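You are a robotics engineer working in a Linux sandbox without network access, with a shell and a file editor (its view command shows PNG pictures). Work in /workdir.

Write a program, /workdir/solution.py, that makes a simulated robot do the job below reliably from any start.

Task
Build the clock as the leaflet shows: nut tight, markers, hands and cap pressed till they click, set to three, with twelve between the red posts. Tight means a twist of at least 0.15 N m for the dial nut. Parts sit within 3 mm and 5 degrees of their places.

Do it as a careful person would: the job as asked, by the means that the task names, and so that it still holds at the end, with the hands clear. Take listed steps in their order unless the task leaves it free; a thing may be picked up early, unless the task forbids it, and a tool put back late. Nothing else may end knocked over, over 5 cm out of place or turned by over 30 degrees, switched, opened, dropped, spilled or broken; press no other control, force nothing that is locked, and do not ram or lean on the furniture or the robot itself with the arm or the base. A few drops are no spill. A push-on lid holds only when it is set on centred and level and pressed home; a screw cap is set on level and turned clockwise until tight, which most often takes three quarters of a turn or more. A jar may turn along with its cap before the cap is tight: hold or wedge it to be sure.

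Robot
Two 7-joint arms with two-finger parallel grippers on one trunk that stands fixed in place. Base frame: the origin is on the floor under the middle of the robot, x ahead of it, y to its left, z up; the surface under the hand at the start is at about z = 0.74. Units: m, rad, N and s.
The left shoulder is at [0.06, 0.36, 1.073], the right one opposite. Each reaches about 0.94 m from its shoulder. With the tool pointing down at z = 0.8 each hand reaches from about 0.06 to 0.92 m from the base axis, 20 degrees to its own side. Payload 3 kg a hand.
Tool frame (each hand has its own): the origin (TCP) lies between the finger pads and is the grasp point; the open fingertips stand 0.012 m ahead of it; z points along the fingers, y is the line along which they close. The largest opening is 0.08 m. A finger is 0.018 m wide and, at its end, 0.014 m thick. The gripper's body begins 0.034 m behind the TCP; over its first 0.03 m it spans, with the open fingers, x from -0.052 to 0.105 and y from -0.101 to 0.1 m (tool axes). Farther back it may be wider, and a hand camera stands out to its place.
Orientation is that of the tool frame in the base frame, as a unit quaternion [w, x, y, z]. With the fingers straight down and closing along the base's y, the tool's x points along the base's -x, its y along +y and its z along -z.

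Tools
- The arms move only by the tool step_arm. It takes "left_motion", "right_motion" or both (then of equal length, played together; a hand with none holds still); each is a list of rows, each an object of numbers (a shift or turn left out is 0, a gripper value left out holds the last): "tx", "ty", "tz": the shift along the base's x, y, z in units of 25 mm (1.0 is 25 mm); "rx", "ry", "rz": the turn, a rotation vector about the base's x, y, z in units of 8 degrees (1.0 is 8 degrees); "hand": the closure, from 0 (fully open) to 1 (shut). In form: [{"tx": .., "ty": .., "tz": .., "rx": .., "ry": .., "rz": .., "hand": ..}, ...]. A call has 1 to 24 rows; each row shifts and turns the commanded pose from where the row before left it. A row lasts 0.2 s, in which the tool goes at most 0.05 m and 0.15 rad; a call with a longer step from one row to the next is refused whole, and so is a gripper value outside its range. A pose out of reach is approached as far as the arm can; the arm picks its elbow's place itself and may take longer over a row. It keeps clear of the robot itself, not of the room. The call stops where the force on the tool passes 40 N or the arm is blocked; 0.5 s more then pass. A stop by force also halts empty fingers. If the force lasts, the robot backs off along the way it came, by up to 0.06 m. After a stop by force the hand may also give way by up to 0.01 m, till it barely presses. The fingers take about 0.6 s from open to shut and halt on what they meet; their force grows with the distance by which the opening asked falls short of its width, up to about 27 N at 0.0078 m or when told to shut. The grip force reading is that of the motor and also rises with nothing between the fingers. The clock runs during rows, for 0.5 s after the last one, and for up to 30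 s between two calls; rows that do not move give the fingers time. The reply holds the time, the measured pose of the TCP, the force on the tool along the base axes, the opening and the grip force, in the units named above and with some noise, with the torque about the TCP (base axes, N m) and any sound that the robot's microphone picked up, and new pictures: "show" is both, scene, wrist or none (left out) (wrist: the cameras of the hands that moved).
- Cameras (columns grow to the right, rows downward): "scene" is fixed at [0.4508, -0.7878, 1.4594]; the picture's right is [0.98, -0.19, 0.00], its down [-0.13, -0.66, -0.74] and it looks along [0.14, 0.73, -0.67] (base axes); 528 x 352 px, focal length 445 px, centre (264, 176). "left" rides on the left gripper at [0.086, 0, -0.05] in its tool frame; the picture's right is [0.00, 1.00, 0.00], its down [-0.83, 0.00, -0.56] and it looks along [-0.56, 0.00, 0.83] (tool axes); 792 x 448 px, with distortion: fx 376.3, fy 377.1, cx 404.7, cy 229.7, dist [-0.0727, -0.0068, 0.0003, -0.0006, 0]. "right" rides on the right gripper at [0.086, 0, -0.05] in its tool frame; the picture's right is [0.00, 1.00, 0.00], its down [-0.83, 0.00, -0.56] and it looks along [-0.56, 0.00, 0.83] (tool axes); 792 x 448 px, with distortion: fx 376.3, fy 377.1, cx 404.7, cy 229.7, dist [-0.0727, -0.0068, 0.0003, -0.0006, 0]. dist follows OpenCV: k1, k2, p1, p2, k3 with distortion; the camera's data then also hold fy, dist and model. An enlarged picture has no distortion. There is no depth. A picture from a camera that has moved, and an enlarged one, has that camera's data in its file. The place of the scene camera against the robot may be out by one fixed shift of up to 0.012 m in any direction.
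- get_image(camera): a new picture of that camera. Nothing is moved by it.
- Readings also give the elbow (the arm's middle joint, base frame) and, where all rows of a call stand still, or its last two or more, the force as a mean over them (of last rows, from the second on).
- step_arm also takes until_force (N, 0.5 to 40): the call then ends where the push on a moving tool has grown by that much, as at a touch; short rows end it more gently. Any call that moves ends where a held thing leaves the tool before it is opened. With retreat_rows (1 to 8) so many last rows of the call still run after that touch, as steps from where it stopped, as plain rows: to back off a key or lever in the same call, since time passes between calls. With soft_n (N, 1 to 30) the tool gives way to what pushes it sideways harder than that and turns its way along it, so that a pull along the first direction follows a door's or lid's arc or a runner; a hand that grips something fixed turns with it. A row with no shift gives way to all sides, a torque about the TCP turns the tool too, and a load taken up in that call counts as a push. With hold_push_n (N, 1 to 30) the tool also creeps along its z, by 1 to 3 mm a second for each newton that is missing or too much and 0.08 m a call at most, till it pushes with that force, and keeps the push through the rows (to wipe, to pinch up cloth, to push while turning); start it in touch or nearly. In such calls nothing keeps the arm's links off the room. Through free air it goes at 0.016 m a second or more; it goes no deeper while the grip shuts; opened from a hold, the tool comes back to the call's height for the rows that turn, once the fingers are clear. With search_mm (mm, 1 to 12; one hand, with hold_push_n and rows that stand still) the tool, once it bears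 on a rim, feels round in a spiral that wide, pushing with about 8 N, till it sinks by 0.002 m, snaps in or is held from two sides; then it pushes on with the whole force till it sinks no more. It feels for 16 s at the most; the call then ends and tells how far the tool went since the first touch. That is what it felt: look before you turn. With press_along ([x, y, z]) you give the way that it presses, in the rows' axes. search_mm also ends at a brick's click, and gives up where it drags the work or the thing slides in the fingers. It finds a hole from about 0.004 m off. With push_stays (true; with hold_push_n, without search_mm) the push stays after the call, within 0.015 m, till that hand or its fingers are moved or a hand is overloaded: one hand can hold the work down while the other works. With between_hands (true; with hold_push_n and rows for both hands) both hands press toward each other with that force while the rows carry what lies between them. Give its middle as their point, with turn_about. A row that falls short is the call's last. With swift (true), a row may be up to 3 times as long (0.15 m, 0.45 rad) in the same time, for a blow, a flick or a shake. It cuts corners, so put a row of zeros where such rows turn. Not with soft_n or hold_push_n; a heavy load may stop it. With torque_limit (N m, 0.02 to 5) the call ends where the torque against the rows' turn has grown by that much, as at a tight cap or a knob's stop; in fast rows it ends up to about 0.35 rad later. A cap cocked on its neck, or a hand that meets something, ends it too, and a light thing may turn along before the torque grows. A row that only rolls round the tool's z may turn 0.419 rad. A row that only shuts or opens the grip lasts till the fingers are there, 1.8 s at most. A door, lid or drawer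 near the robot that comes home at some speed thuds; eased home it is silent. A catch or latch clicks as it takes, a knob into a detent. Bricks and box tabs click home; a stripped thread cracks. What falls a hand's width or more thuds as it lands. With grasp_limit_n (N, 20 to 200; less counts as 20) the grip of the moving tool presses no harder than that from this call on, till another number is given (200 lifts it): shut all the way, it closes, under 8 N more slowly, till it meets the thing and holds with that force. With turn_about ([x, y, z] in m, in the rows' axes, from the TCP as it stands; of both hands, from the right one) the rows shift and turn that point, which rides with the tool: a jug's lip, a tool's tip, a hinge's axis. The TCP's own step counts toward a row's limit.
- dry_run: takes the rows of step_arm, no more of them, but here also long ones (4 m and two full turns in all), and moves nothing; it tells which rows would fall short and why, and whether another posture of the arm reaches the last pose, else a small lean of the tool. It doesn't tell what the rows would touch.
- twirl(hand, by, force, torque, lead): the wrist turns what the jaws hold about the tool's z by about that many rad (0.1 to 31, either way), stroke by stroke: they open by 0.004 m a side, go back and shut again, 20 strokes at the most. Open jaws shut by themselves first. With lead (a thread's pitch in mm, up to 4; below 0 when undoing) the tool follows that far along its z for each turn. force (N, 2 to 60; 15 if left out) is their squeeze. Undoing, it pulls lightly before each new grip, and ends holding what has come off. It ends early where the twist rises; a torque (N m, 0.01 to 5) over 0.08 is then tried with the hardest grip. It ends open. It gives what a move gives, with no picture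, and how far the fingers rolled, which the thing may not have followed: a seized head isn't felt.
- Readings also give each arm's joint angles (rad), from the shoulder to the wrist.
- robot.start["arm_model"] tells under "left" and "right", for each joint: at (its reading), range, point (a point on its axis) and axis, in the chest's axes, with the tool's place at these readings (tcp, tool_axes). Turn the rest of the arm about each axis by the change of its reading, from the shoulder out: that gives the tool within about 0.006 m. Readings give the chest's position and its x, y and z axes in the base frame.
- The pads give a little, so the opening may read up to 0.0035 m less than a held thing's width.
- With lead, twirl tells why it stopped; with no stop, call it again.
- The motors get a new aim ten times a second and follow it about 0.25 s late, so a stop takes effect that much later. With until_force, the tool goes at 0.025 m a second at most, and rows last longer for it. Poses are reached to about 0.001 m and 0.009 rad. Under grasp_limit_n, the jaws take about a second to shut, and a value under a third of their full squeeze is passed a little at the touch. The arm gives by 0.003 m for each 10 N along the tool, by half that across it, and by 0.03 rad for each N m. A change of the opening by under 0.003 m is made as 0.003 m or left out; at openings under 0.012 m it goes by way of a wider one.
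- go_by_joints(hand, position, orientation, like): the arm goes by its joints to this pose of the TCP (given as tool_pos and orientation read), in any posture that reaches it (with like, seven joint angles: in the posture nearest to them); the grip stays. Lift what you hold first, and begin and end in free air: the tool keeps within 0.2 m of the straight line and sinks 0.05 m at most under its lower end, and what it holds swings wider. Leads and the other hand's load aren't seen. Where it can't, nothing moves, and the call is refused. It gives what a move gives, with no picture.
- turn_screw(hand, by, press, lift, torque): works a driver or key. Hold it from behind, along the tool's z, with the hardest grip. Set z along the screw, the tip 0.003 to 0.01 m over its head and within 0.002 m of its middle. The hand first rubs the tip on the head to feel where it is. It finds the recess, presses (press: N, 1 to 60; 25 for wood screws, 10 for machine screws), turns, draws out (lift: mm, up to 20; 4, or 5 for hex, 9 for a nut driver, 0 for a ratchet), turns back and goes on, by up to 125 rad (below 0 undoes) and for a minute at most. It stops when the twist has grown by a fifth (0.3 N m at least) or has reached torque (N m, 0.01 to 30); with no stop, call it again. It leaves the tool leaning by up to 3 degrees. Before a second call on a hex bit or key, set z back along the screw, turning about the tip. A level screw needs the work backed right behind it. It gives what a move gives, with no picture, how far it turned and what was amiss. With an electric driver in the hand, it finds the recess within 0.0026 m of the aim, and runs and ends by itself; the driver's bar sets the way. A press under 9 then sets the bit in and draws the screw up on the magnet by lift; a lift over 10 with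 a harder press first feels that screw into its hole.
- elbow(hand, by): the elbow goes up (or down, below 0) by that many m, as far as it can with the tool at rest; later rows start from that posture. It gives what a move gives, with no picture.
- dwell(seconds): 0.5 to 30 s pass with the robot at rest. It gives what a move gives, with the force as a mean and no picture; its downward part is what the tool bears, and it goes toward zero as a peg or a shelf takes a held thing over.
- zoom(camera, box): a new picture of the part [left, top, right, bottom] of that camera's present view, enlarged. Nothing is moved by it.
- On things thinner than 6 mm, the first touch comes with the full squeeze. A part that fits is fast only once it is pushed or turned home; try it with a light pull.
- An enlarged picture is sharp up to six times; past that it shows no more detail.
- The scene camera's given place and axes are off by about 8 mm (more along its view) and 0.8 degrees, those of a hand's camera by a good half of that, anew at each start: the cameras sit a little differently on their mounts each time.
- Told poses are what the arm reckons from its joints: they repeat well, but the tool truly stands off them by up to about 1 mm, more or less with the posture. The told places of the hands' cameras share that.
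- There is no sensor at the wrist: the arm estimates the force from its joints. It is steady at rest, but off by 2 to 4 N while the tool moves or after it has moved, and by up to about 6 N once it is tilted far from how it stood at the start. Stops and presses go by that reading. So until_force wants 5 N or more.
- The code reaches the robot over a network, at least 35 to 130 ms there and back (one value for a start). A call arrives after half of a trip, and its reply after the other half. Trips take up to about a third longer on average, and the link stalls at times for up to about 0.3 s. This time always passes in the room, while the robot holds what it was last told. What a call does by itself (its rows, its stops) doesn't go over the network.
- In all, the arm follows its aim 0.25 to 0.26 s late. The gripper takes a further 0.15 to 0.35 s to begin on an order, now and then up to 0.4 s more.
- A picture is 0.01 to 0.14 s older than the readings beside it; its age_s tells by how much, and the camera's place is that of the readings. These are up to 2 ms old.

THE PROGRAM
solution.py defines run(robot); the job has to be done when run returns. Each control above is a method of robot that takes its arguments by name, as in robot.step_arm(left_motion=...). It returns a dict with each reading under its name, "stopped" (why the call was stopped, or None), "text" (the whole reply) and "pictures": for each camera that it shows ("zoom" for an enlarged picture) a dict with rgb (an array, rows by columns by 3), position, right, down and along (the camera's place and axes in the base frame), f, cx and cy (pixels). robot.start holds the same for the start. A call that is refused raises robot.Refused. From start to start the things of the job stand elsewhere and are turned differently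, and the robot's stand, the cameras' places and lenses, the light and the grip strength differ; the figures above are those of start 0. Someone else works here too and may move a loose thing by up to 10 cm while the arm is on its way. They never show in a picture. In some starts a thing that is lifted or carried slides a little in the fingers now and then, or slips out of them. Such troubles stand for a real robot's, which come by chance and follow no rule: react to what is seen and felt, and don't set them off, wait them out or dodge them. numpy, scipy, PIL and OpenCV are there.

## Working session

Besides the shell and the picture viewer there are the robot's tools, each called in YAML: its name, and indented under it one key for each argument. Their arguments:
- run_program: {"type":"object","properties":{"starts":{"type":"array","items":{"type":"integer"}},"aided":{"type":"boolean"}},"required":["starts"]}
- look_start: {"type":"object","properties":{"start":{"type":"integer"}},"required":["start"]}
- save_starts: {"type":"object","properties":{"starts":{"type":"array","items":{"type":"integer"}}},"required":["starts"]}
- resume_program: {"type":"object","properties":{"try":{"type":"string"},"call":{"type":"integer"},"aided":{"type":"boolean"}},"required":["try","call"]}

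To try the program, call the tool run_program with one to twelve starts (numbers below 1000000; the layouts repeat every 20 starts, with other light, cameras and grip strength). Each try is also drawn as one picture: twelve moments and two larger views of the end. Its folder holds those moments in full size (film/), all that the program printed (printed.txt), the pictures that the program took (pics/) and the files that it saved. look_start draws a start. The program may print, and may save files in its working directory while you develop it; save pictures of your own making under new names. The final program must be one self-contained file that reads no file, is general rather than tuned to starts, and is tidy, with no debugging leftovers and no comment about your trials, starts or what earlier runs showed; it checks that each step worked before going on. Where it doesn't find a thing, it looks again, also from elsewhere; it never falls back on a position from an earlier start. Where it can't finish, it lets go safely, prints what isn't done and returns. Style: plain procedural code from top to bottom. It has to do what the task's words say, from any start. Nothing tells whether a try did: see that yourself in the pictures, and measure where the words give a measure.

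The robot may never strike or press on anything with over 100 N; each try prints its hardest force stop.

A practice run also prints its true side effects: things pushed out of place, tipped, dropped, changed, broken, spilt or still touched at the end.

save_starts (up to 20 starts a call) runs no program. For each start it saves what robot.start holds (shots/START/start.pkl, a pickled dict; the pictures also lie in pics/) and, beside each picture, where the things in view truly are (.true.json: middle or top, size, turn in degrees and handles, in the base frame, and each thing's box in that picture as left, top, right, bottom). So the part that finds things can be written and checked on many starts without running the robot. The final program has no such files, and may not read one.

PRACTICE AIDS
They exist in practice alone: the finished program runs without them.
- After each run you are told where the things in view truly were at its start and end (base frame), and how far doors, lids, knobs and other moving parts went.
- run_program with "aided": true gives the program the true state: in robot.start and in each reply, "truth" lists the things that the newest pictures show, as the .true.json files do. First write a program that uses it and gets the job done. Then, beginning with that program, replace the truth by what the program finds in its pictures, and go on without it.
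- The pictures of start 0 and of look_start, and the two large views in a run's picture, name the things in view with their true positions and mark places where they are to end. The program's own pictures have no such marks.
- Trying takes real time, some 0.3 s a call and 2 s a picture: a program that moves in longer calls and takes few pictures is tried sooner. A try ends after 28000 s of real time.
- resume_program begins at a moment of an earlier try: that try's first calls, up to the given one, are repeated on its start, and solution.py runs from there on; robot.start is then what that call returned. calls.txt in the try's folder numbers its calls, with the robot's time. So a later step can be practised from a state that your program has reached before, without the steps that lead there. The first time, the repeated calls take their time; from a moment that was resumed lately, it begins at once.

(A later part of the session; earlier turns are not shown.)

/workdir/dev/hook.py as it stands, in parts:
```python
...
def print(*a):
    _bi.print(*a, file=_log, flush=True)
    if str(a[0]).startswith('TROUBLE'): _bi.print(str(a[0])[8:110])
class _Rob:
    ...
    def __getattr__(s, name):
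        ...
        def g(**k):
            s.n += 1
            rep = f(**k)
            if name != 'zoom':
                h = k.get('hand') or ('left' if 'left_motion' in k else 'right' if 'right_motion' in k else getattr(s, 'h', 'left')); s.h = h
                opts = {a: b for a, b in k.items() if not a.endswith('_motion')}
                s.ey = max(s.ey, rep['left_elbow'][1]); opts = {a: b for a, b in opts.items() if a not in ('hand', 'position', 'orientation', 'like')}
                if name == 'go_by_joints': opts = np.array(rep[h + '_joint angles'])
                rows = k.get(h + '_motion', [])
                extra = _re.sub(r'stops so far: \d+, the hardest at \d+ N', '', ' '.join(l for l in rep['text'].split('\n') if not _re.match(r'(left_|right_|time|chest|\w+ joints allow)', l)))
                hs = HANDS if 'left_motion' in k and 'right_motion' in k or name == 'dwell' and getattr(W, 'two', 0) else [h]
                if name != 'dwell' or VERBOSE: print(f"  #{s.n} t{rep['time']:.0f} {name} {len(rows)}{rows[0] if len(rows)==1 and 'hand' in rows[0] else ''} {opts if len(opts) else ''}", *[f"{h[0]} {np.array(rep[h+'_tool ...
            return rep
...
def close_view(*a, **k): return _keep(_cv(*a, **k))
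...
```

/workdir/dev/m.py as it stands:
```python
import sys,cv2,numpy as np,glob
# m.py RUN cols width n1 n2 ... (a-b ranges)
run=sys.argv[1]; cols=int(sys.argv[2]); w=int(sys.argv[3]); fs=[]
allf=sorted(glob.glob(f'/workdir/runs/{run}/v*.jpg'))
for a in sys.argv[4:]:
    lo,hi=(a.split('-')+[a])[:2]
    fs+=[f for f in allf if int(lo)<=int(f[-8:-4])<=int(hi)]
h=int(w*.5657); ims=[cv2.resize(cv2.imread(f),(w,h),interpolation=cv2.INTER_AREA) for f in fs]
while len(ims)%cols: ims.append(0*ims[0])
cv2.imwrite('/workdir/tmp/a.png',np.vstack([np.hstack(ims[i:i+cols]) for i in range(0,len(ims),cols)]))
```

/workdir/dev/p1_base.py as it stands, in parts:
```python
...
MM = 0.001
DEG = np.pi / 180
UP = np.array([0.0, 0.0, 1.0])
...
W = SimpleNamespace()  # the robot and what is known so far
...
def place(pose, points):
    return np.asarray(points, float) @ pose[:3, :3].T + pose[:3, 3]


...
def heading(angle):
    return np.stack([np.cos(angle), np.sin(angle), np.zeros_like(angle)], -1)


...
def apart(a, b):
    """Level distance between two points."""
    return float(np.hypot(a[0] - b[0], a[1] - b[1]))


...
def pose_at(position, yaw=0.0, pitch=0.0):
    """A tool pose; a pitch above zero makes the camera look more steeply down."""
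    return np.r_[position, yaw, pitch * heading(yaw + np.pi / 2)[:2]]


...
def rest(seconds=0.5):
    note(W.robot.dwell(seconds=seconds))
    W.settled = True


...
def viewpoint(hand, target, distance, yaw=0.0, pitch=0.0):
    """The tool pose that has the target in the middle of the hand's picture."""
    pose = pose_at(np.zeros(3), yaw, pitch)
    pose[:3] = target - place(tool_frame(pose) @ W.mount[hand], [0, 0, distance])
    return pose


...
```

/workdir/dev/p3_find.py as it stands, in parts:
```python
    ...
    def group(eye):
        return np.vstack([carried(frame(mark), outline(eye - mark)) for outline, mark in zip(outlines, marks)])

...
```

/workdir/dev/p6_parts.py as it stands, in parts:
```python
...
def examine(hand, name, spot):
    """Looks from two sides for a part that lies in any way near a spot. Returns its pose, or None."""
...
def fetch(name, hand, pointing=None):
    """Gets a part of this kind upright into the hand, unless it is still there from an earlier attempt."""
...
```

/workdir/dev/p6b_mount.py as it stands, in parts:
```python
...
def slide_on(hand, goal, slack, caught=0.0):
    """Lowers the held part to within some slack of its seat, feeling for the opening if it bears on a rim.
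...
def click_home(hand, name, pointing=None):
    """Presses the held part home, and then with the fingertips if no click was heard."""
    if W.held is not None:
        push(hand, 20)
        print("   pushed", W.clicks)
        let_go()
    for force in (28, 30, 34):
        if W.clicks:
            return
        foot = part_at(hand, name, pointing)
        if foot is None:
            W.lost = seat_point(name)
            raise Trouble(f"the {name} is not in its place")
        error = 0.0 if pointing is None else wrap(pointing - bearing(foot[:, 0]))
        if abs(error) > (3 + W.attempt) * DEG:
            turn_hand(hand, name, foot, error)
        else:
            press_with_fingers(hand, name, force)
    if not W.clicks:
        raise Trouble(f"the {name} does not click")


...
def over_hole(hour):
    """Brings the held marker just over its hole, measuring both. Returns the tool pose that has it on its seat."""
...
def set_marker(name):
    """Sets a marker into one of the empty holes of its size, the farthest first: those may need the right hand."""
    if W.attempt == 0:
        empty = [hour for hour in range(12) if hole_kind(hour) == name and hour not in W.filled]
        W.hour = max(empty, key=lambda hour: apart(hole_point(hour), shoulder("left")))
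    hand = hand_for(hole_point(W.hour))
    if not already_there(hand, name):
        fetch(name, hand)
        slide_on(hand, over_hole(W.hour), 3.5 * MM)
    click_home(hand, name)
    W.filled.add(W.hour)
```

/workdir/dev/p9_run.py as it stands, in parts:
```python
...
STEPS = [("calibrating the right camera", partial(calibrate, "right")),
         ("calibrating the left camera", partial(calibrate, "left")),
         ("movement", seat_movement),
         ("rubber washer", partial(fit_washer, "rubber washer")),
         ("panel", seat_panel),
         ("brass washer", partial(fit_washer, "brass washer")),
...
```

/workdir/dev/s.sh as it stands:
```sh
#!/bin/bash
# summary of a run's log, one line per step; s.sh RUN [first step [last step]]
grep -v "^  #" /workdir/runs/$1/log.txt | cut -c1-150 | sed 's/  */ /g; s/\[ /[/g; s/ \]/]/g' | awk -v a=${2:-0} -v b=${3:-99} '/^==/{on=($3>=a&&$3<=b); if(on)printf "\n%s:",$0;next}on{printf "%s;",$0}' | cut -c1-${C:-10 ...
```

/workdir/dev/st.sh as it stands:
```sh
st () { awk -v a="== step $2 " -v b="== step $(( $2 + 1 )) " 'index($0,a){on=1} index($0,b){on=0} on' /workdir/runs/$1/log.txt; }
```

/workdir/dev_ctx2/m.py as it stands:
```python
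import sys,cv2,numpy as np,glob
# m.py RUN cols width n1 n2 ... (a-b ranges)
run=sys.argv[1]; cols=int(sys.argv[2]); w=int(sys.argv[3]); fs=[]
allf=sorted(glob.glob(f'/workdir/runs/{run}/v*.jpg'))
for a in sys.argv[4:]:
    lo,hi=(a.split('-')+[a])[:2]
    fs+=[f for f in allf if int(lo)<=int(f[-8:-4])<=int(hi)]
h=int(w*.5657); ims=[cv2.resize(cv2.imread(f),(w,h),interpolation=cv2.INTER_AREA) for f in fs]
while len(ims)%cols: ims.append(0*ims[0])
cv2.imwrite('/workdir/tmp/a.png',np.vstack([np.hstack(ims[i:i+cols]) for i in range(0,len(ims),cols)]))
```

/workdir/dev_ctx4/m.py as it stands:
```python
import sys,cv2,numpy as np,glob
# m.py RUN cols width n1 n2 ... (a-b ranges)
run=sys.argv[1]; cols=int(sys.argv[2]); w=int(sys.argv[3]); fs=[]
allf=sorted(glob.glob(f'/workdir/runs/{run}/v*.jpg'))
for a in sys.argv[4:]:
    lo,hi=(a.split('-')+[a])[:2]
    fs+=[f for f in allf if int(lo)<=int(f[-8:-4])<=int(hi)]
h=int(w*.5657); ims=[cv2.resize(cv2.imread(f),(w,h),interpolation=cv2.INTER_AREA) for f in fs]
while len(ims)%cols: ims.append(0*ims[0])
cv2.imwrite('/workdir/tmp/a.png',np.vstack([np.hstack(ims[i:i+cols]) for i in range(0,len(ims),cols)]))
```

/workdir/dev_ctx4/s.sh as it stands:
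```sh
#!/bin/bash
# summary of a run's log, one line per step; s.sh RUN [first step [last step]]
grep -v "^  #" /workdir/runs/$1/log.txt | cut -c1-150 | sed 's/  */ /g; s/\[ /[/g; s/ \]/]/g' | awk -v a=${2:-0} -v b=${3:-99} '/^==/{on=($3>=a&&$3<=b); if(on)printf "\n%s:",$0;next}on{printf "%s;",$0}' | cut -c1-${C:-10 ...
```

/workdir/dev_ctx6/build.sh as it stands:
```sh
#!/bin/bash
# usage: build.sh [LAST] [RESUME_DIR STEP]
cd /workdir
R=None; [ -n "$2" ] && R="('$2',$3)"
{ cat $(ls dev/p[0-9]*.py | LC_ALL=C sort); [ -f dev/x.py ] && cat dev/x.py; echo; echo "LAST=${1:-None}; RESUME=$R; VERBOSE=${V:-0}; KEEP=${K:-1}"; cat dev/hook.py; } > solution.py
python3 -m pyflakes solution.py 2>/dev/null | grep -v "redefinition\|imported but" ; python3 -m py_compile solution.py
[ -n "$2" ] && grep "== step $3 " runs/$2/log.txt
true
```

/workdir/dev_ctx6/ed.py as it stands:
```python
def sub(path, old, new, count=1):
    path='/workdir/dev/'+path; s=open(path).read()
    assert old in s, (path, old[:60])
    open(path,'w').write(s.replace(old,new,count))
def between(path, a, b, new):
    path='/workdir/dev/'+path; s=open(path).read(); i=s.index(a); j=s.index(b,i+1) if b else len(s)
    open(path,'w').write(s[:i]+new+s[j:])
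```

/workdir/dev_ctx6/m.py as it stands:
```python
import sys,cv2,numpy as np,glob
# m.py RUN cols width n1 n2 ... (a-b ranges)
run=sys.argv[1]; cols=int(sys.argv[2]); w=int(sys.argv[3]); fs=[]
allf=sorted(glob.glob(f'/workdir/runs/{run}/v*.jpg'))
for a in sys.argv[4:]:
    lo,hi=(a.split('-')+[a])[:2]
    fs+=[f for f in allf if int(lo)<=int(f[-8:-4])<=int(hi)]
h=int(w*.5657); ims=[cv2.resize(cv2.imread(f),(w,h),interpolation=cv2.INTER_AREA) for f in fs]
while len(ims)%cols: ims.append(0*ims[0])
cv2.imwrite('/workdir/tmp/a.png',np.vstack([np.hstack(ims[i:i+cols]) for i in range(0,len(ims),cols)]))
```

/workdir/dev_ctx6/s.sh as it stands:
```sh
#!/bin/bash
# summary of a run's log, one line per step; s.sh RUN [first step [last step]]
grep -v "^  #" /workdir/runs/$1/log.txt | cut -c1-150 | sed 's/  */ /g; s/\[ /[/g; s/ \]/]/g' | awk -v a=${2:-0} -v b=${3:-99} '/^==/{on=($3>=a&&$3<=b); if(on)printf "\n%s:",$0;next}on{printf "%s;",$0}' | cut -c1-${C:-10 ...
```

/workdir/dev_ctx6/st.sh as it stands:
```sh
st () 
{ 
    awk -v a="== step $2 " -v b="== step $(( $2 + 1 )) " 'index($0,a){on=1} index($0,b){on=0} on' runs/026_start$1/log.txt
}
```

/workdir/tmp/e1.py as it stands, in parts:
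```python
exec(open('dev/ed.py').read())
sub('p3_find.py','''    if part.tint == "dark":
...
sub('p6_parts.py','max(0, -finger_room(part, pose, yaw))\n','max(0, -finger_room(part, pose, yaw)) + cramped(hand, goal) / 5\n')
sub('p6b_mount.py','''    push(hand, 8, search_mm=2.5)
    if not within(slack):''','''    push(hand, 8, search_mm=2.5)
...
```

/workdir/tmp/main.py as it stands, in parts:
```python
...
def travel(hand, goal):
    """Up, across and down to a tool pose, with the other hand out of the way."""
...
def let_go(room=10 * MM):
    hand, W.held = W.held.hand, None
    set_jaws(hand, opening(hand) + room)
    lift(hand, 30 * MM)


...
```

```bash
cd /workdir; C=700 dev/s.sh 032_start50 2 14; . dev/st.sh; st 032_start50 15 | cut -c1-220 | head -60
```

```text
== step 2 movement call 58 real 40 elbow y 0.39: cradle [511.93 -118.26 740.23] -178.6 0.93; movement [328.82 -300.69 749.33] [0.07 -0.07 39.82] 0.92; held movement [0.32 -0.46 -0.38] [-1.31 -0.25 0.12] 0.89; cradle again [0.15 0.18 0.] 0.96; held movement [0.11 0.6 0.68] [1.89 -0.08 -0.47] 0.76; movement down [0.19 0.58 -0.12]; movement [512.23 -118.06 773.37] [-0.33 -0.23 -178.78] 0.91;
== step 3 rubber washer call 104 real 77 elbow y 0.38: part rubber washer [538.28 207.21 762.07] 0.85 True; part rubber washer [537.9 207.42 762.09] 0.84 True; grip [-0.02 0.01 7.82] 0 False; held -0.88 [-0.55 -0.03 7.81] 0.0 0.71; held -0.86 [-0.54 -0.15 7.81] 0.0 0.64; shaft [-0.22 0.21 -0.02] 0.84 0.7; down [0.06 -0.37 -1.04]; shaft [-0.52 -0.26 0.03] 0.83 0.71; sits [-0.24 0.35 -0.64] 0.0 0.73 0.68 1.0;
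== step 4 panel call 135 real 103 elbow y 0.36: shaft [0.98 -0.05 0.03] 0.8 0.7; panel [531.52 -365.3 795.64] [0.01 0.06 -1.91] 0.98; spare [(np.float64(0.109), 38), (np.float64(0.324), 108)]; carried [532.01 -365.99 796.38] [0.49 -0.69 0.74] [0.32 0.26 -1.94] 0.9; squeeze [16.76 17.39] 10; carried [533.61 -365.82 796.94] [2.09 -0.52 1.29] [-0.24 0.17 -2.72] 0.76; carried [533.06 -365.42 854.67] [-0.55 0.4 -1.06] [-0.79 0.13 -2.51] 0.76; carried [527.37 -287.44 856.1] [0.53 0.28 0.37] [0.17 -0.09 1.21] 0.76; stayed [1. 1. 0.] 0.49 [1. 1. 0.] 0.69; carried [511.69 -117.81 855.86] [-0.47 0.55 0.13] [0.39 0.43 1.7] 0.78; carried [512.22 -118.27 844.01] [0.05 0.09 0.29] [-0.12 0.02 1.59] 0.78; c
== step 5 brass washer call 221 real 159 elbow y 0.41: part brass washer [531.98 153.73 760.85] 0.91 True; part brass washer [531.39 153.79 760.48] 0.8 True; grip [0.43 -0. 8.55] 0 False; dial [-2.21 1.39 1.52] 1.0; held -0.42 [0.18 0.08 8.53] 0.0 0.49; SLID? [0.32 0.03 -0.8] 0 0.7; held 0.23 [0.89 0.21 7.73] 0.0 0.59; SLID? [0.26 0.17 -0.04] 0 0.61; SLID? [0.05 0.16 0.07] 1 0.69; shaft [1.59 -1.89 0.01] 0.79 0.71; down [0.75 -0.13 12.54]; down [-0.05 0.37 0.54]; down [-0.05 0.37 0.54]; dial [-1.96 0.72 0.08] 1.0; shaft [1.46 -0.04 0.] 0.82 0.64; sits [-0. -0.3 1.24] 0.0 0.72 0.68 1.0;
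== step 6 dial nut call 260 real 189 elbow y 0.36: part dial nut [541.59 98.34 760.48] 0.86 True; part dial nut [541.28 98.55 760.38] 0.7 True; grip [-0.09 0. 4.39] 0 False; dial [-0.71 1.21 -0.09] 1.0; held -0.08 [-0.13 0.07 4.38] 0.0 0.62; held -0.4 [-0.32 0.06 4.42] 0.0 0.66; shaft [1.95 -1.39 -0.01] 0.8 0.67; down [-0.45 0.03 6.36]; dial [-3.1 1. 0.02] 1.0; shaft [1.22 -0.63 -0.05] 0.71 0.86; sits [-0.1 0.06 4.32] 0.0 0.74 0.54 1.0; dial [-1.21 0.54 0.1] 1.0; shaft [0.63 -0.28 -0.03] 0.71 0.86; sits [-0.1 0.11 1.06] 0.0 0.69 0.56 1.0; twist -2.3 True; dial [-0.11 -0.34 0.03] 1.0; shaft [1.25 -0.54 -0.05] 0.79 0.86; sits [-0.02 0.05 0.16] 0.0 0.66 0.57 1.0;
== step 7 large marker 1 call 324 real 318 elbow y 0.29: part large marker [380.25 179.7 767.77] 0.92 True; part large marker [380.12 180.05 769.12] 0.92 True; grip [0.79 -0.03 4.08] 0 False; dial [-1.17 0.55 0.09] 1.0; held 0.04 [0.81 0.02 4.05] 0.0 0.87; hole 3 [-0.54 0.09 0.06] 1.0; down [0.12 -0.33 -0.17]; pushed 1;
== step 8 large marker 2 call 350 real 334 elbow y 0.36: part large marker [374.94 134.11 767.81] 0.93 True; part large marker [374.83 133.96 768.86] 0.92 True; grip [0.25 0.02 4.27] 0 False; dial [-0.27 -0.04 -0.3] 0.99; held -0.5 [-0.05 -0.02 4.26] 0.0 0.63; hole 6 [-0.36 -0.13 0.09] 1.0; down [1.26 -0.25 0.21]; pushed 1;
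== step 9 large marker 3 call 376 real 352 elbow y 0.34: part large marker [385.6 225.15 767.94] 0.9 True; part large marker [385.42 225.26 768.81] 0.92 True; grip [0.43 0. 4.12] 0 False; dial [-0.66 0.06 0.62] 0.98; held 0.04 [0.46 0.05 4.1] 0.0 0.87; hole 0 [-0.32 -0.07 0.03] 1.0; down [1.11 -0.14 2.58]; pushed 1;
== step 10 large marker 4 call 405 real 370 elbow y 0.43: part large marker [369.35 88.33 767.89] 0.92 True; part large marker [369.34 88.57 768.41] 0.92 True; grip [0.41 0.03 4.74] 0 False; dial [0.11 -0.17 -0.5] 0.98; held -1.18 [-0.3 0.08 4.72] 0.0 0.77; hole 9 [-0.58 -0.04 0.07] 1.0; down [0.41 0.07 -0.05]; pushed 1;
== step 11 small marker 1 call 431 real 388 elbow y 0.31: part small marker [473.13 215.06 767.13] 0.94 True; part small marker [473.02 215.13 768.17] 0.96 True; grip [-0.19 0. 3.9] 0 False; dial [-0.24 0.21 0.03] 0.98; held -0.74 [-0.63 0.01 3.89] 0.0 0.73; hole 4 [-0.49 0.13 0.04] 1.0; down [0.12 0.53 3.26]; pushed 1;
== step 12 small marker 2 call 457 real 406 elbow y 0.33: part small marker [457.28 77.94 767.03] 0.96 True; part small marker [456.93 77.82 768.23] 0.97 True; grip [-0.12 0.01 4.36] 45 False; dial [0.13 0.22 -0.16] 0.95; held -0.6 [-0.48 0.04 4.34] 0.0 0.79; hole 5 [-0.46 0.39 0.04] 1.0; down [1.29 0.27 0.66]; pushed 1;
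== step 13 small marker 3 call 483 real 425 elbow y 0.29: part small marker [413.55 83.27 766.98] 0.94 True; part small marker [413.55 83.65 768.3] 0.96 True; grip [0.13 -0.01 4.55] -30 False; dial [-0.21 0.14 0.38] 0.96; held -0.82 [-0.36 -0.01 4.54] 0.0 0.53; SLID? [0.18 0.08 -0.83] 0 0.81; hole 2 [-0.84 0.37 0.04] 1.0; down [0.22 -0.58 3.9]; down [-1.98 -0.28 -0.3]; down [-1.98 -0.28 -0.3]; pushed 1;
== step 14 small marker 4 call 513 real 457 elbow y 0.33: part small marker [468.05 169.36 767.22] 0.95 True; part small marker [467.67 169.52 768.44] 0.95 True; grip [-0.33 0.01 3.94] 0 False; dial [-1.83 -1.04 -0.29] 0.93; held -0.42 [-0.59 0.03 3.93] 0.0 0.77; hole 7 [-0.47 0.04 0.04] 0.96; down [0.15 -0.51 4.08]; down [0.85 -0.01 -1.32]; down [0.85 -0.01 -1.32]; pushed 1;

== step 15 small marker 5 call 540 real 476 elbow y 0.31
  #541 t798 step_arm 1{'hand': 0.7250000000000001}  l [570.  -81.8 833.2] F[-1. -0. -1.] w20.7 
  #542 t799 step_arm 2  l [569.4 -81.6 879.4] F[-2. -0. -1.] w20.7 
  #543 t801 step_arm 6  l [462.3 123.5 881.3] F[-2. -1. -1.] w20.7 
   part small marker [462.6  123.8  767.13] 0.95 True
  #546 t803 step_arm 2  l [463.7 123.7 802.3] F[-0.  1. -1.] w20.7 
   part small marker [462.42 123.89 768.19] 0.96 True
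  #549 t805 step_arm 1  l [462.3 123.1 785.7] F[-1. -0.  0.] w20.7 
  #550 t806 step_arm 4 {'until_force': 6.0} l [462.4 124.1 772.6] F[-2.  0. -1.] w20.7 
  #551 t808 step_arm 1{'hand': 1.0}  l [462.3 124.1 772.6] F[-2.  0. -1.] w10.5 
   grip [-0.03 -0.02  4.31] 0 False
  #552 t809 step_arm 3  l [462.1 123.9 782.2] F[-2. -1. -1.] w10.5 
  #553 t810 step_arm 3  l [462.3 123.7 880.1] F[-2. -0. -1.] w10.5 
  #554 t812 step_arm 8  l [ 444.1 -156.2  880.7] F[-2. -0. -0.] w10.5 
  #555 t813 step_arm 1  l [ 443.9 -155.8  875.4] F[ 0.  1. -1.] w10.5 
   dial [-0.91 -0.15  0.53] 0.99
  #558 t815 step_arm 2  l [ 443.2 -156.1  831.1] F[-1.  1. -0.] w10.5 
   held -0.74 [-0.47 -0.01  4.3 ] 0.0 0.84
   hole 1 [-0.39  0.02  0.06] 1.0
  #561 t817 step_arm 2  l [ 442.  -155.8  822.2] F[-1.  0.  0.] w10.5 
  #562 t819 step_arm 7 {'until_force': 6.0} l [ 442.1 -155.9  818.9] F[-1. -1. -0.] w10.5 stopped in row 6 (left hand): the force on the tool changed by as much as was asked; the commanded pose now lies on the row's line
   down [-0.42  0.27  3.27]
  #563 t821 step_arm 8 {'hold_push_n': 20} l [ 443.  -156.9  818.7] F[-4.  5. 20.] w10.5 
   pushed 0
  #564 t823 step_arm 1{'hand': 0.74375}  l [ 443.  -156.8  818.6] F[-2.  0. -1.] w20.7 
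  #565 t824 step_arm 2  l [ 442.7 -155.9  838.3] F[-1.  0.  0.] w20.7 
  #566 t824 step_arm 1  l [ 443.1 -156.1  864.2] F[-2. -1. -1.] w20.7 
   dial [ 0.13 -0.1  -0.16] 0.99
   sits [ 0.05 -0.42  5.53] 0.0 0.34 0.52 1.0
  #570 t827 step_arm 1  l [ 442.9 -155.9  879.9] F[-2.  0. -0.] w20.7 
  #571 t829 go_by_joints 0 [ 0.94  0.52 -0.01  1.85  0.01  0.77 -0.12] l [ 443.  -155.9  880.1] F[-2. -1. -0.] w20.7 
  #572 t830 step_arm 1  l [ 442.8 -156.4  863.8] F[-1.  0. -0.] w20.7 
   dial [ 1.44  1.33 -0.33] 0.92
   sits [-0.69 -0.39  4.06] 0.0 0.08 0.17 1.0
TROUBLE small marker 5: the small marker is not in its place
  #577 t833 step_arm 1{'hand': 0.64125}  l [ 442.8 -156.3  863.8] F[-1.  0. -0.] w28.5 
  #578 t834 step_arm 1  l [ 442.6 -155.9  880.4] F[-2. -1. -2.] w28.5 
  #579 t835 step_arm 3  l [ 490.6 -120.5  950.4] F[-1.  1.  1.] w28.5 
  #580 t837 go_by_joints 0 [0.73 0.52 0.07 1.62 0.16 1.19 0.72] l [ 490.1 -120.4  949.9] F[ 1. -0.  0.] w28.5 
   cradle [ 507.49 -119.15  741.19] -179.5 0.88
  #583 t840 step_arm 3  l [ 444.7 -155.7  880.4] F[-2.  0. -2.] w28.5 
  #584 t840 step_arm 1  l [ 445.2 -156.3  863.5] F[-2. -0.  0.] w28.5 
   dial [-1.39  0.16  0.97] 0.98
   sits [ 0.04 -0.42  5.49] 0.0 0.34 0.52 1.0
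  #588 t843 step_arm 1  l [ 444.4 -156.1  880.3] F[-2. -0. -1.] w28.5 
  #589 t843 step_arm 1  l [ 443.4 -155.9  880.3] F[-1.  0. -0.] w28.5 
  #590 t846 go_by_joints 0 [ 0.92  0.52  0.01  1.85 -0.01  0.77 -0.11] l [ 443.6 -156.1  880.7] F[-0.  0. -2.] w28.5 
  #591 t846 step_arm 1  l [ 443.5 -156.2  864.1] F[-0. -0.  1.] w28.5 
   dial [ 1.33  1.56 -0.46] 0.92
   sits [-0.68 -0.39  4.05] 0.0 0.12 0.18 1.0
  #595 t848 step_arm 1  l [ 443.2 -155.8  879.9] F[-1. -2. -0.] w28.5 
  #596 t850 step_arm 3  l [ 449.8 -158.2  951.1] F[-0. -1. -1.] w28.5 
  #597 t852 go_by_joints 0 [0.73 0.58 0.14 1.53 0.22 1.3  0.78] l [ 449.5 -157.8  951.4] F[-1. -2. -2.] w28.5 
  #603 t860 step_arm 6  l [ 461.8 -162.2  919.6] F[-2. -1. -0.] w28.5 
  #606 t862 step_arm 2  l [ 464.2 -157.7  920. ] F[-2. -2. -1.] w28.5 
  #607 t864 go_by_joints 0 [0.68 0.53 0.19 1.73 0.2  0.95 1.25] l [ 464.5 -156.5  919.5] F[-2.  0. -1.] w28.5 
   stray small marker [ 457.92 -156.77  806.2 ] [ 455.39 -157.36  808.38] 58 5 0.65 True
  #610 t868 step_arm 1{'hand': 0.7250000000000001}  l [ 464.5 -156.6  919.7] F[-3.  1. -1.] w21.6 
   plan left 5 0
  #611 t870 step_arm 5  l [ 451.1 -157.9  880.6] F[-0.  0.  1.] w21.6 
```

```bash
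cd /workdir; . dev/st.sh; st 032_start50 15 | cut -c1-200 | sed -n '61,200p' | grep -v "step_arm [0-9]*  [lr] " | head -70;  python3 dev/m.py 032_start50 3 600 560 568 569 574 605 609
```

```text
  #613 t874 step_arm 17 {'until_force': 6.0} l [ 450.1 -157.4  814. ] F[-1.  0. -1.] w21.6 
  #614 t876 step_arm 1{'hand': 1.0}  l [ 450.2 -157.4  814. ] F[-1.  0. -1.] w10.5 
   grip [-1.34  0.01  3.26] 5 False
  #618 t884 go_by_joints 0 [ 0.81  0.32  0.06  2.18 -0.03  0.64 -2.24] l [423.2 -66.6 880.2] F[-0. -0.  0.] w10.5 
  #621 t890 step_arm 12 {'until_force': 6.0} l [423.6 -66.3 816.9] F[0. 0. 1.] w10.5 stopped in row 12 (left hand): the force on the tool changed by as much as was asked; the commanded pose now lies o
   set down 58 [ 0.04  0.41 -1.65]
  #622 t892 step_arm 1{'hand': 0.74375}  l [423.6 -66.3 816.9] F[0. 0. 1.] w20.4 
  #627 t902 go_by_joints 0 [0.67 0.35 0.12 1.9  0.25 1.19 0.66] l [430.3 -69.3 950.7] F[-1.  1. -1.] w20.4 
  #634 t912 go_by_joints 0 [ 0.92  0.34  0.    1.99 -0.18  1.03 -0.53] l [418.5 -72.9 918.9] F[-2. -0.  0.] w20.4 
  #638 t917 go_by_joints 0 [0.7  0.34 0.12 2.   0.18 0.99 0.7 ] l [427.5 -69.5 919. ] F[-1. -2.  1.] w20.4 
   stray small marker [421.63 -66.55 805.18] [421.35 -66.32 805.67] 0 104 0.81 True
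  #641 t920 step_arm 1{'hand': 0.7250000000000001}  l [427.5 -69.3 918.9] F[-1. -1.  1.] w20.4 
   part small marker [420.65 -66.3  809.88] 0.93 True
   part small marker [420.88 -66.27 810.12] 0.85 True
  #649 t927 step_arm 4 {'until_force': 6.0} l [420.9 -66.7 815. ] F[-2. -0. -0.] w20.4 
  #650 t928 step_arm 1{'hand': 1.0}  l [420.6 -66.5 814.6] F[-2. -1. -1.] w10.5 
   grip [-0.03 -0.02  4.22] 0 False
   dial [-1.37 -1.91  0.53] 0.99
   held -0.19 [-0.14  0.04  4.21] 0.0 0.69
   hole 1 [-0.52  0.02  0.05] 1.0
  #661 t938 step_arm 7 {'until_force': 6.0} l [ 443.4 -156.7  814.4] F[-1.  0.  2.] w10.5 
   down [ 0.4   0.07 -1.07]
  #662 t941 step_arm 8 {'hold_push_n': 20} l [ 444.  -157.8  814.3] F[-5.  5. 21.] w10.5 
   pushed 0
  #663 t942 step_arm 1{'hand': 0.74375}  l [ 443.9 -157.7  814.2] F[-1.  0. -0.] w20.4 
   dial [-0.14 -0.13  0.03] 0.9
   sits [ 0.21 -0.51 -0.84] 0.0 0.86 0.93 1.0
  #669 t946 step_arm 1{'hand': 1.0}  l [ 443.3 -156.9  864.8] F[-1.  1. -1.] w0.0 
  #671 t952 step_arm 20 {'until_force': 6.0} l [ 444.1 -157.6  826. ] F[-2. -0. -0.] w0.0 stopped in row 20 (left hand): the force on the tool changed by as much as was asked; the commanded pose now l
  #672 t954 step_arm 8 {'hold_push_n': 28} l [ 444.8 -158.8  825.8] F[-6.  8. 28.] w0.0 
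   top press [ 1.62 -2.    2.54] 0
   dial [0.19 0.4  0.11] 0.89
   sits [ 0.17 -0.69 -0.9 ] 0.0 0.9 0.92 1.0
  #678 t958 step_arm 1{'hand': 1.0}  l [ 443.2 -156.8  865. ] F[-2.  0. -1.] w0.0 
  #680 t963 step_arm 20 {'until_force': 6.0} l [ 443.6 -156.8  825.9] F[-1. -1.  1.] w0.0 stopped in row 19 (left hand): the force on the tool changed by as much as was asked; the commanded pose now l
  #681 t965 step_arm 8 {'hold_push_n': 30} l [ 446.2 -160.   826.4] F[-5.  4. 30.] w0.0 
   top press [ 2.75 -3.47  3.03] 0
   dial [ 0.15 -0.24 -0.18] 0.87
   sits [ 0.19 -0.67 -0.86] 0.0 0.86 0.93 1.0
  #687 t969 step_arm 1{'hand': 1.0}  l [ 443.6 -155.9  865. ] F[-1. -1. -0.] w0.0 
  #689 t974 step_arm 20 {'until_force': 6.0} l [ 443.6 -156.8  825.8] F[-2.  0.  1.] w0.0 stopped in row 17 (left hand): the force on the tool changed by as much as was asked; the commanded pose now l
TROUBLE small marker 5: 34 is not a number from 1 to 30
  #692 t976 step_arm 1{'hand': 0.9}  l [ 443.6 -156.9  825.8] F[-1. -0.  0.] w8.1 
   cradle [ 508.   -119.51  741.  ] -179.2 0.7
   dial [-1.72  0.2   1.07] 0.91
   sits [ 0.19 -0.85 -0.77] 0.0 0.9 0.93 1.0
   dial [ 0.07  0.02 -0.14] 0.89
   sits [ 0.2  -0.81 -0.7 ] 0.0 0.85 0.93 1.0
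  #706 t986 step_arm 1{'hand': 1.0}  l [ 443.8 -156.9  863.6] F[-1. -0. -1.] w0.0 
  #708 t991 step_arm 20 {'until_force': 6.0} l [ 444.3 -156.9  825.9] F[ 0. -0.  0.] w0.0 stopped in row 17 (left hand): the force on the tool changed by as much as was asked; the commanded pose now l
  #709 t993 step_arm 8 {'hold_push_n': 28} l [ 445.1 -158.3  825.9] F[-4.  7. 27.] w0.0 
   top press [ 1.38 -1.53  2.98] 0
   dial [-0.14 -0.21  0.23] 0.89
   sits [ 0.13 -1.04 -0.59] 0.0 0.71 0.94 1.0
  #715 t997 step_arm 1{'hand': 1.0}  l [ 444.1 -156.9  864.4] F[-1.  0. -1.] w0.0 
  #717 t1002 step_arm 20 {'until_force': 6.0} l [ 443.8 -157.3  826. ] F[-2.  0. -0.] w0.0 stopped in row 19 (left hand): the force on the tool changed by as much as was asked; the commanded pose now 
  #718 t1004 step_arm 8 {'hold_push_n': 30} l [ 445.1 -160.1  826.3] F[-6.  6. 32.] w0.0 
   top press [ 1.52 -3.11  3.15] 0
   dial [0.27 0.1  0.12] 0.89
   sits [ 0.04 -1.29 -0.05] 0.0 0.27 0.91 1.0
  #726 t1011 go_by_joints 0 [ 0.94  0.52 -0.01  1.85  0.01  0.77 -0.13] l [ 443.4 -156.9  880.8] F[-1. -1. -2.] w0.0 
   dial [ 1.19  1.22 -0.57] 0.86
   sits [-1.42 -0.72  1.75] 0.0 0.78 0.9 1.0
  #731 t1014 step_arm 1{'hand': 1.0}  l [ 443.5 -156.9  864.1] F[-0. -0. -1.] w0.0 
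  #734 t1018 go_by_joints 0 [ 0.93  0.52 -0.    1.85  0.    0.77  0.93] l [ 445.1 -155.6  880.2] F[-2. -2.  0.] w0.0 
  #736 t1023 step_arm 20 {'until_force': 6.0} l [ 444.8 -155.8  826. ] F[-2.  1.  0.] w0.0  stopped in row 17 (left hand): the force on the tool changed by as much as was asked; the commanded pose now
TROUBLE small marker 5: 34 is not a number from 1 to 30
  #739 t1025 step_arm 1{'hand': 0.9}  l [ 444.9 -155.8  826. ] F[-2.  0.  0.] w8.1 
   cradle [ 507.72 -119.91  741.16] -179.4 0.8
   dial [-1.2   0.26  1.09] 0.9
```

View /workdir/tmp/a.png

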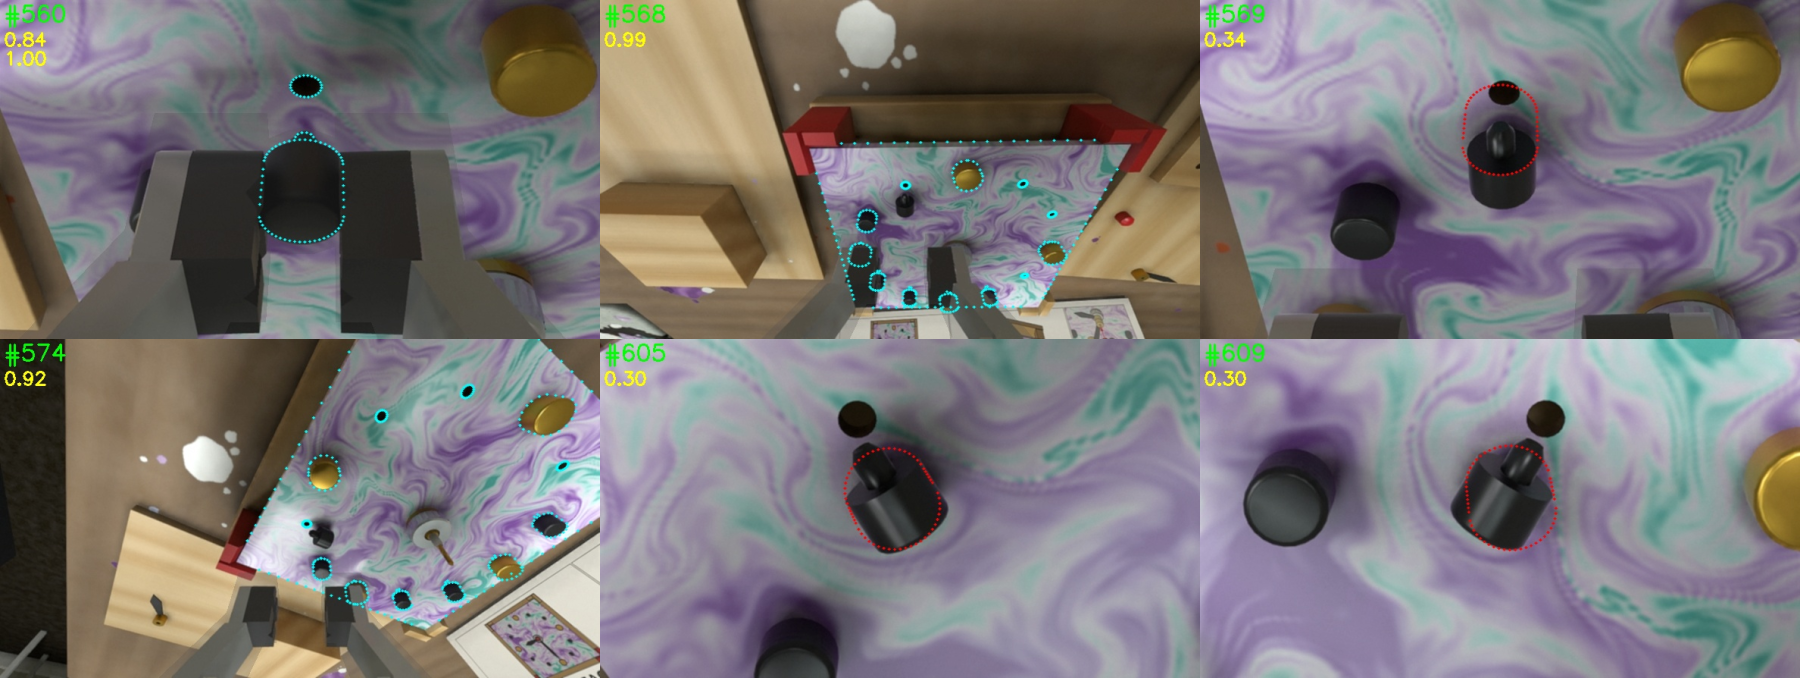

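```bash
cd /workdir; cat dev/th.py; cat dev/t18.py | head -50; . dev/st.sh; python3 dev/m.py 032_start50 3 600 636 640 644 647 659 668
```

```text
exec(open('dev/data.py').read())
import main,re
def views_of(run):
    steps=[(int(m.group(2)),m.group(1)) for m in re.finditer(r'== step \d+ (.*?) call (\d+)',open(f'runs/{run}/log.txt').read())]
    for f in sorted(glob.glob(f'runs/{run}/v*.pkl')):
        n=int(f[-8:-4]); name=re.sub(r' \d+$','',[s for c,s in steps if c<n][-1]); yield n,name,f
def loadv(f):
    v=pickle.load(open(f,'rb')); v.rgb=cv2.imdecode(v.rgb,1); v.clear=cv2.imdecode(v.clear,0); v.shade=np.log(v.rgb.astype(np.float32)+16); return v
def remask(v,width):
    v.clear[:]=1; half,margin=width/2,1.5*MM
    for side in (-1, 1):
        for sections in (((0.012, 0, 0.014), (-0.006, 0, 0.014)), ((-0.006, 0.005, 0.014), (-0.03, 0.013, 0.03))):
            hide(v, place(v.tool, [(x * (0.0095 + margin), side * (half + y), z + margin) for x in (-1, 1) for z, inner, outer in sections for y in (inner - margin/4, outer + margin)]))
def held_views(run):
    for n,name,f in views_of(run):
        if name not in PARTS: continue
        v=pickle.load(open(f,'rb'))
        for k,(p,seen) in v.marks.items():
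            q=inverse(v.tool)@p
            if k[0]=='round_outline' and np.linalg.norm(q[:3,3])<14*MM:
                v=loadv(f); remask(v,2*PARTS[name].radius-1.5*MM); yield n,name,v,q
exec(open('dev/th.py').read())
import time
for run in sys.argv[2:]:
    log=open(f'runs/{run}/log.txt').read().split('\n'); last=0; items=[]
    for l in log:
        m=re.match(r'  #(\d+)',l)
        if m: last=int(m.group(1))
        m=re.match(r'   stray (.*?) \[(.*?)\] \[(.*?)\] (\S+) (\S+) (\S+) (\S+)',l)
        if m: items.append((last,m.group(1),np.array(m.group(2).split(),float)/1000,m.group(6)))
    vs=[(n,f) for n,nm,f in views_of(run)]; out=[]
    for last,name,spot,old in items[:int(sys.argv[1])]:
        fs=[f for n,f in vs if n<=last+2][-2:]; views=[loadv(f) for f in fs]
        for v in views: v.fields={}
        pose,sc=fit_stray(views,PARTS[name],spot)
        out.append(f"{name[:4]} {np.round(middle_of(PARTS[name],pose)*1000).astype(int)} {round(lean_of(pose)/DEG)} old {old} new {sc:.2f} {[int(tint_fits(v,name,pose)) for v in views]}")
    print(run,*out,sep='\n  ')
```

View /workdir/tmp/a.png

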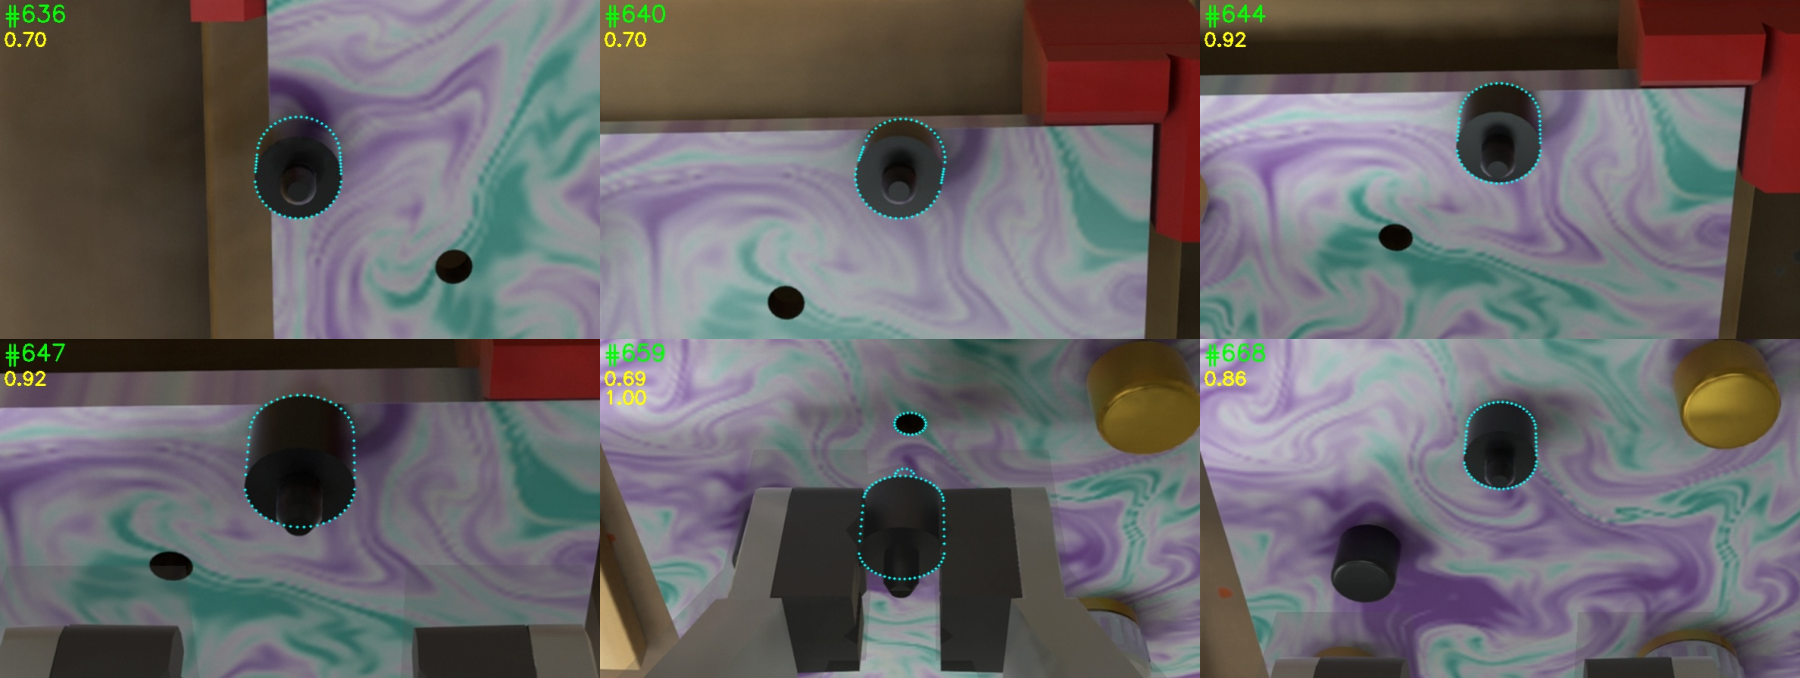

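```bash
cd /workdir; cat > tmp/e2.py <<'E'
exec(open('dev/ed.py').read())
sub('p6b_mount.py','slide_on(hand, over_hole(W.hour), 3.5 * MM)','slide_on(hand, over_hole(W.hour), 2.3 * MM)')
sub('p6b_mount.py','for force in (28, 30, 34):','for force in (28, 30, 30):')
sub('hook.py',"            rep = f(**k)\n","            rep = f(**k)\n            if 'truth' in rep: s.truth = rep['truth']\n")
E
python3 tmp/e2.py
cat > dev/x.py <<'E'
def scatter():
    rng = np.random.default_rng(int(W.cradle[0, 3] * 1e6) % 1000); hand = "left"; spots = []
    names = ["large marker"] * 4 + ["small marker"] * 7 + ["cap", "dial nut"][:1]
    for i, name in enumerate(names):
        fetch(name, hand)
        home = W.taken[:3, 3]
        kind = i % 3
        if kind == 0: spot = place(W.panel, 48 * MM * heading(i * 2.1 / 3 * 2.2)) + 14 * MM * UP
        else: spot = home + rng.uniform(5, 12) * MM * heading(rng.uniform(0, 7))
        travel(hand, pose_at(spot + rng.uniform(12, 30) * MM * UP, rng.uniform(-1, 1), rng.uniform(-0.1, 0.4)))
        let_go(); rest(1.0); spots.append((name, spot))
    seen = []
    for name, spot in spots:
        travel(hand, viewpoint(hand, spot, 0.25, 0, 15 * DEG)); close_view(hand, spot, 0.1)
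        truth = W.robot.truth; truth = truth['things'] if isinstance(truth, dict) else truth
        near = sorted((t for t in truth if t['name'] == name and all(apart(t['centre'], s) > 2 * MM for s in seen)), key=lambda t: apart(t['centre'], spot) - 0.03 * (t['tilt'] > 5))
        if not near: print("   LOST", name); continue
        t = near[0]; seen.append(t['centre']); print("   TRUE", t)
        examine(hand, name, np.array(t['centre']) + rng.normal(0, 1, 3) * [2 * MM, 2 * MM, MM])
STEPS[7] = ("scatter", scatter)
E
dev/build.sh 8 032_start50 7
```

```text
== step 7 large marker 1 call 324 real 318 elbow y 0.29
```

resume_program:
  try: "032_start50"
  call: 324
  aided: true

```text
start 50: the program ran to its end; ended at 968 s after 361 calls; force stops 0; side effects: none; picture: runs/033_start50/film.png
truly, at the start (base frame, m): clock cradle middle [0.512, -0.119, 0.772], turned 91.0 degrees; clock movement middle [0.336, -0.294, 0.779], turned -50.0 degrees; rubber washer middle [0.54, 0.207, 0.758], turned -97.0 degrees; poured panel middle [0.532, -0.365, 0.792], turned -92.0 degrees; brass washer middle [0.534, 0.153, 0.757], turned -97.0 degrees; dial nut middle [0.544, 0.098, 0.753], turned 121.0 degrees; large marker middle [0.387, 0.225, 0.761], turned -97.0 degrees; small marker middle [0.43, 0.22, 0.761], turned -97.0 degrees; small marker middle [0.425, 0.174, 0.761], turned -97.0 degrees; large marker middle [0.381, 0.179, 0.761], turned -97.0 degrees; small marker middle [0.42, 0.129, 0.761], turned -97.0 degrees; small marker middle [0.414, 0.083, 0.761], turned -97.0 degrees; large marker middle [0.376, 0.134, 0.761], turned -97.0 degrees; small marker middle [0.474, 0.215, 0.761], turned -97.0 degrees; small marker middle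 [0.469, 0.169, 0.761], turned -97.0 degrees; large marker middle [0.37, 0.088, 0.761], turned -97.0 degrees
truly, at the end (base frame, m): clock cradle middle [0.512, -0.119, 0.772], turned 91.0 degrees; clock movement middle [0.502, -0.119, 0.804], turned 91.0 degrees; rubber washer middle [0.513, -0.119, 0.792], turned -99.0 degrees; poured panel middle [0.512, -0.119, 0.797], turned -88.0 degrees; brass washer middle [0.512, -0.119, 0.801], turned -109.0 degrees; dial nut middle [0.512, -0.119, 0.807], turned 97.0 degrees; large marker middle [0.377, 0.234, 0.766], turned -133.0 degrees; small marker middle [0.497, -0.165, 0.807], turned -116.0 degrees; small marker middle [0.425, 0.174, 0.761], turned -97.0 degrees; large marker middle [0.461, -0.121, 0.807], turned -70.0 degrees; small marker middle [0.45, 0.116, 0.766], turned -119.0 degrees; small marker middle [0.567, -0.119, 0.806], turned -51.0 degrees; large marker middle [0.384, 0.128, 0.766], turned -130.0 degrees; small marker middle [0.482, 0.216, 0.766], turned -122.0 degrees; small marker middle [0.534, 0.194, 0.755], turned 41.0 degrees; large marker middle [0.516, -0.07, 0.807], turned -61.0 degrees
```

```bash
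cd /workdir; grep -E "TRUE|stray|LOST|TROUBLE" runs/033_start50/log.txt | sed "s/'name': //; s/'size'.*'yaw'/yaw/; s/'foot_top.*//; s/  */ /g" | cut -c1-160; python3 - <<'E'
import re,subprocess
log=open('runs/033_start50/log.txt').read().split('\n'); last=0; ns=[]
import glob
vs=sorted(int(f[-8:-4]) for f in glob.glob('runs/033_start50/v*.jpg'))
first=False
for l in log:
    m=re.match(r'  #(\d+)',l)
    if m: last=int(m.group(1))
    if 'TRUE' in l: first=True
    if l.startswith('   stray') and first: ns+=[n for n in vs if n<=last+2][-2:]
subprocess.run(['python3','dev/m.py','033_start50','6','320',*map(str,ns)])
E
```

```text
 TRUE {'large marker', 'centre': [0.461, -0.121, 0.807], yaw: -70.0, 'tilt': 0, 
 stray large marker [ 461.39 -119.55 807.05] [ 460.1 -121.02 810.05] 1 136 0.86 True
 TRUE {'large marker', 'centre': [0.384, 0.128, 0.766], yaw: -130.0, 'tilt': 0, 
 stray large marker [386.99 127.64 767.18] [382.98 127.74 768.75] 3 97 0.85 True
 TRUE {'large marker', 'centre': [0.377, 0.234, 0.766], yaw: -133.0, 'tilt': 0, 
 stray large marker [380.79 234.55 766.46] [376.59 234.24 768.76] 5 -94 0.81 True
 TRUE {'large marker', 'centre': [0.516, -0.07, 0.807], yaw: -61.0, 'tilt': 0, 
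 stray large marker [517.14 -71.95 808.35] [515.6 -69.36 809.57] 1 125 0.9 True
 TRUE {'small marker', 'centre': [0.482, 0.216, 0.766], yaw: -122.0, 'tilt': 0, 
 stray small marker [483.5 216.31 763.95] [481.47 216.97 772.51] 10 61 0.74 True
 TRUE {'small marker', 'centre': [0.45, 0.116, 0.766], yaw: -119.0, 'tilt': 180, 
 stray small marker [453.66 115.31 763.66] [462.75 107.11 764.75] 7 96 0.83 True
 TRUE {'small marker', 'centre': [0.567, -0.119, 0.806], yaw: -51.0, 'tilt': 91, 
 stray small marker [ 566.91 -121.47 805.82] [ 567.92 -116.95 808.81] 59 -133 0.68 True
 TRUE {'small marker', 'centre': [0.534, 0.194, 0.755], yaw: 41.0, 'tilt': 91, 
 stray small marker [533.33 194.1 753.74] [534.08 195.14 750.86] 105 -60 0.6 True
 TRUE {'small marker', 'centre': [0.425, 0.174, 0.761], yaw: -97.0, 'tilt': 0, 
 stray small marker [425.95 174.03 761.05] [424.04 174.5 764.19] 2 113 0.91 True
 TRUE {'small marker', 'centre': [0.497, -0.165, 0.807], yaw: -116.0, 'tilt': 0, 
 stray small marker [ 497.2 -165.38 806.88] [ 495.44 -164.43 814.64] 11 152 0.76 True
 LOST small marker
 LOST cap
```

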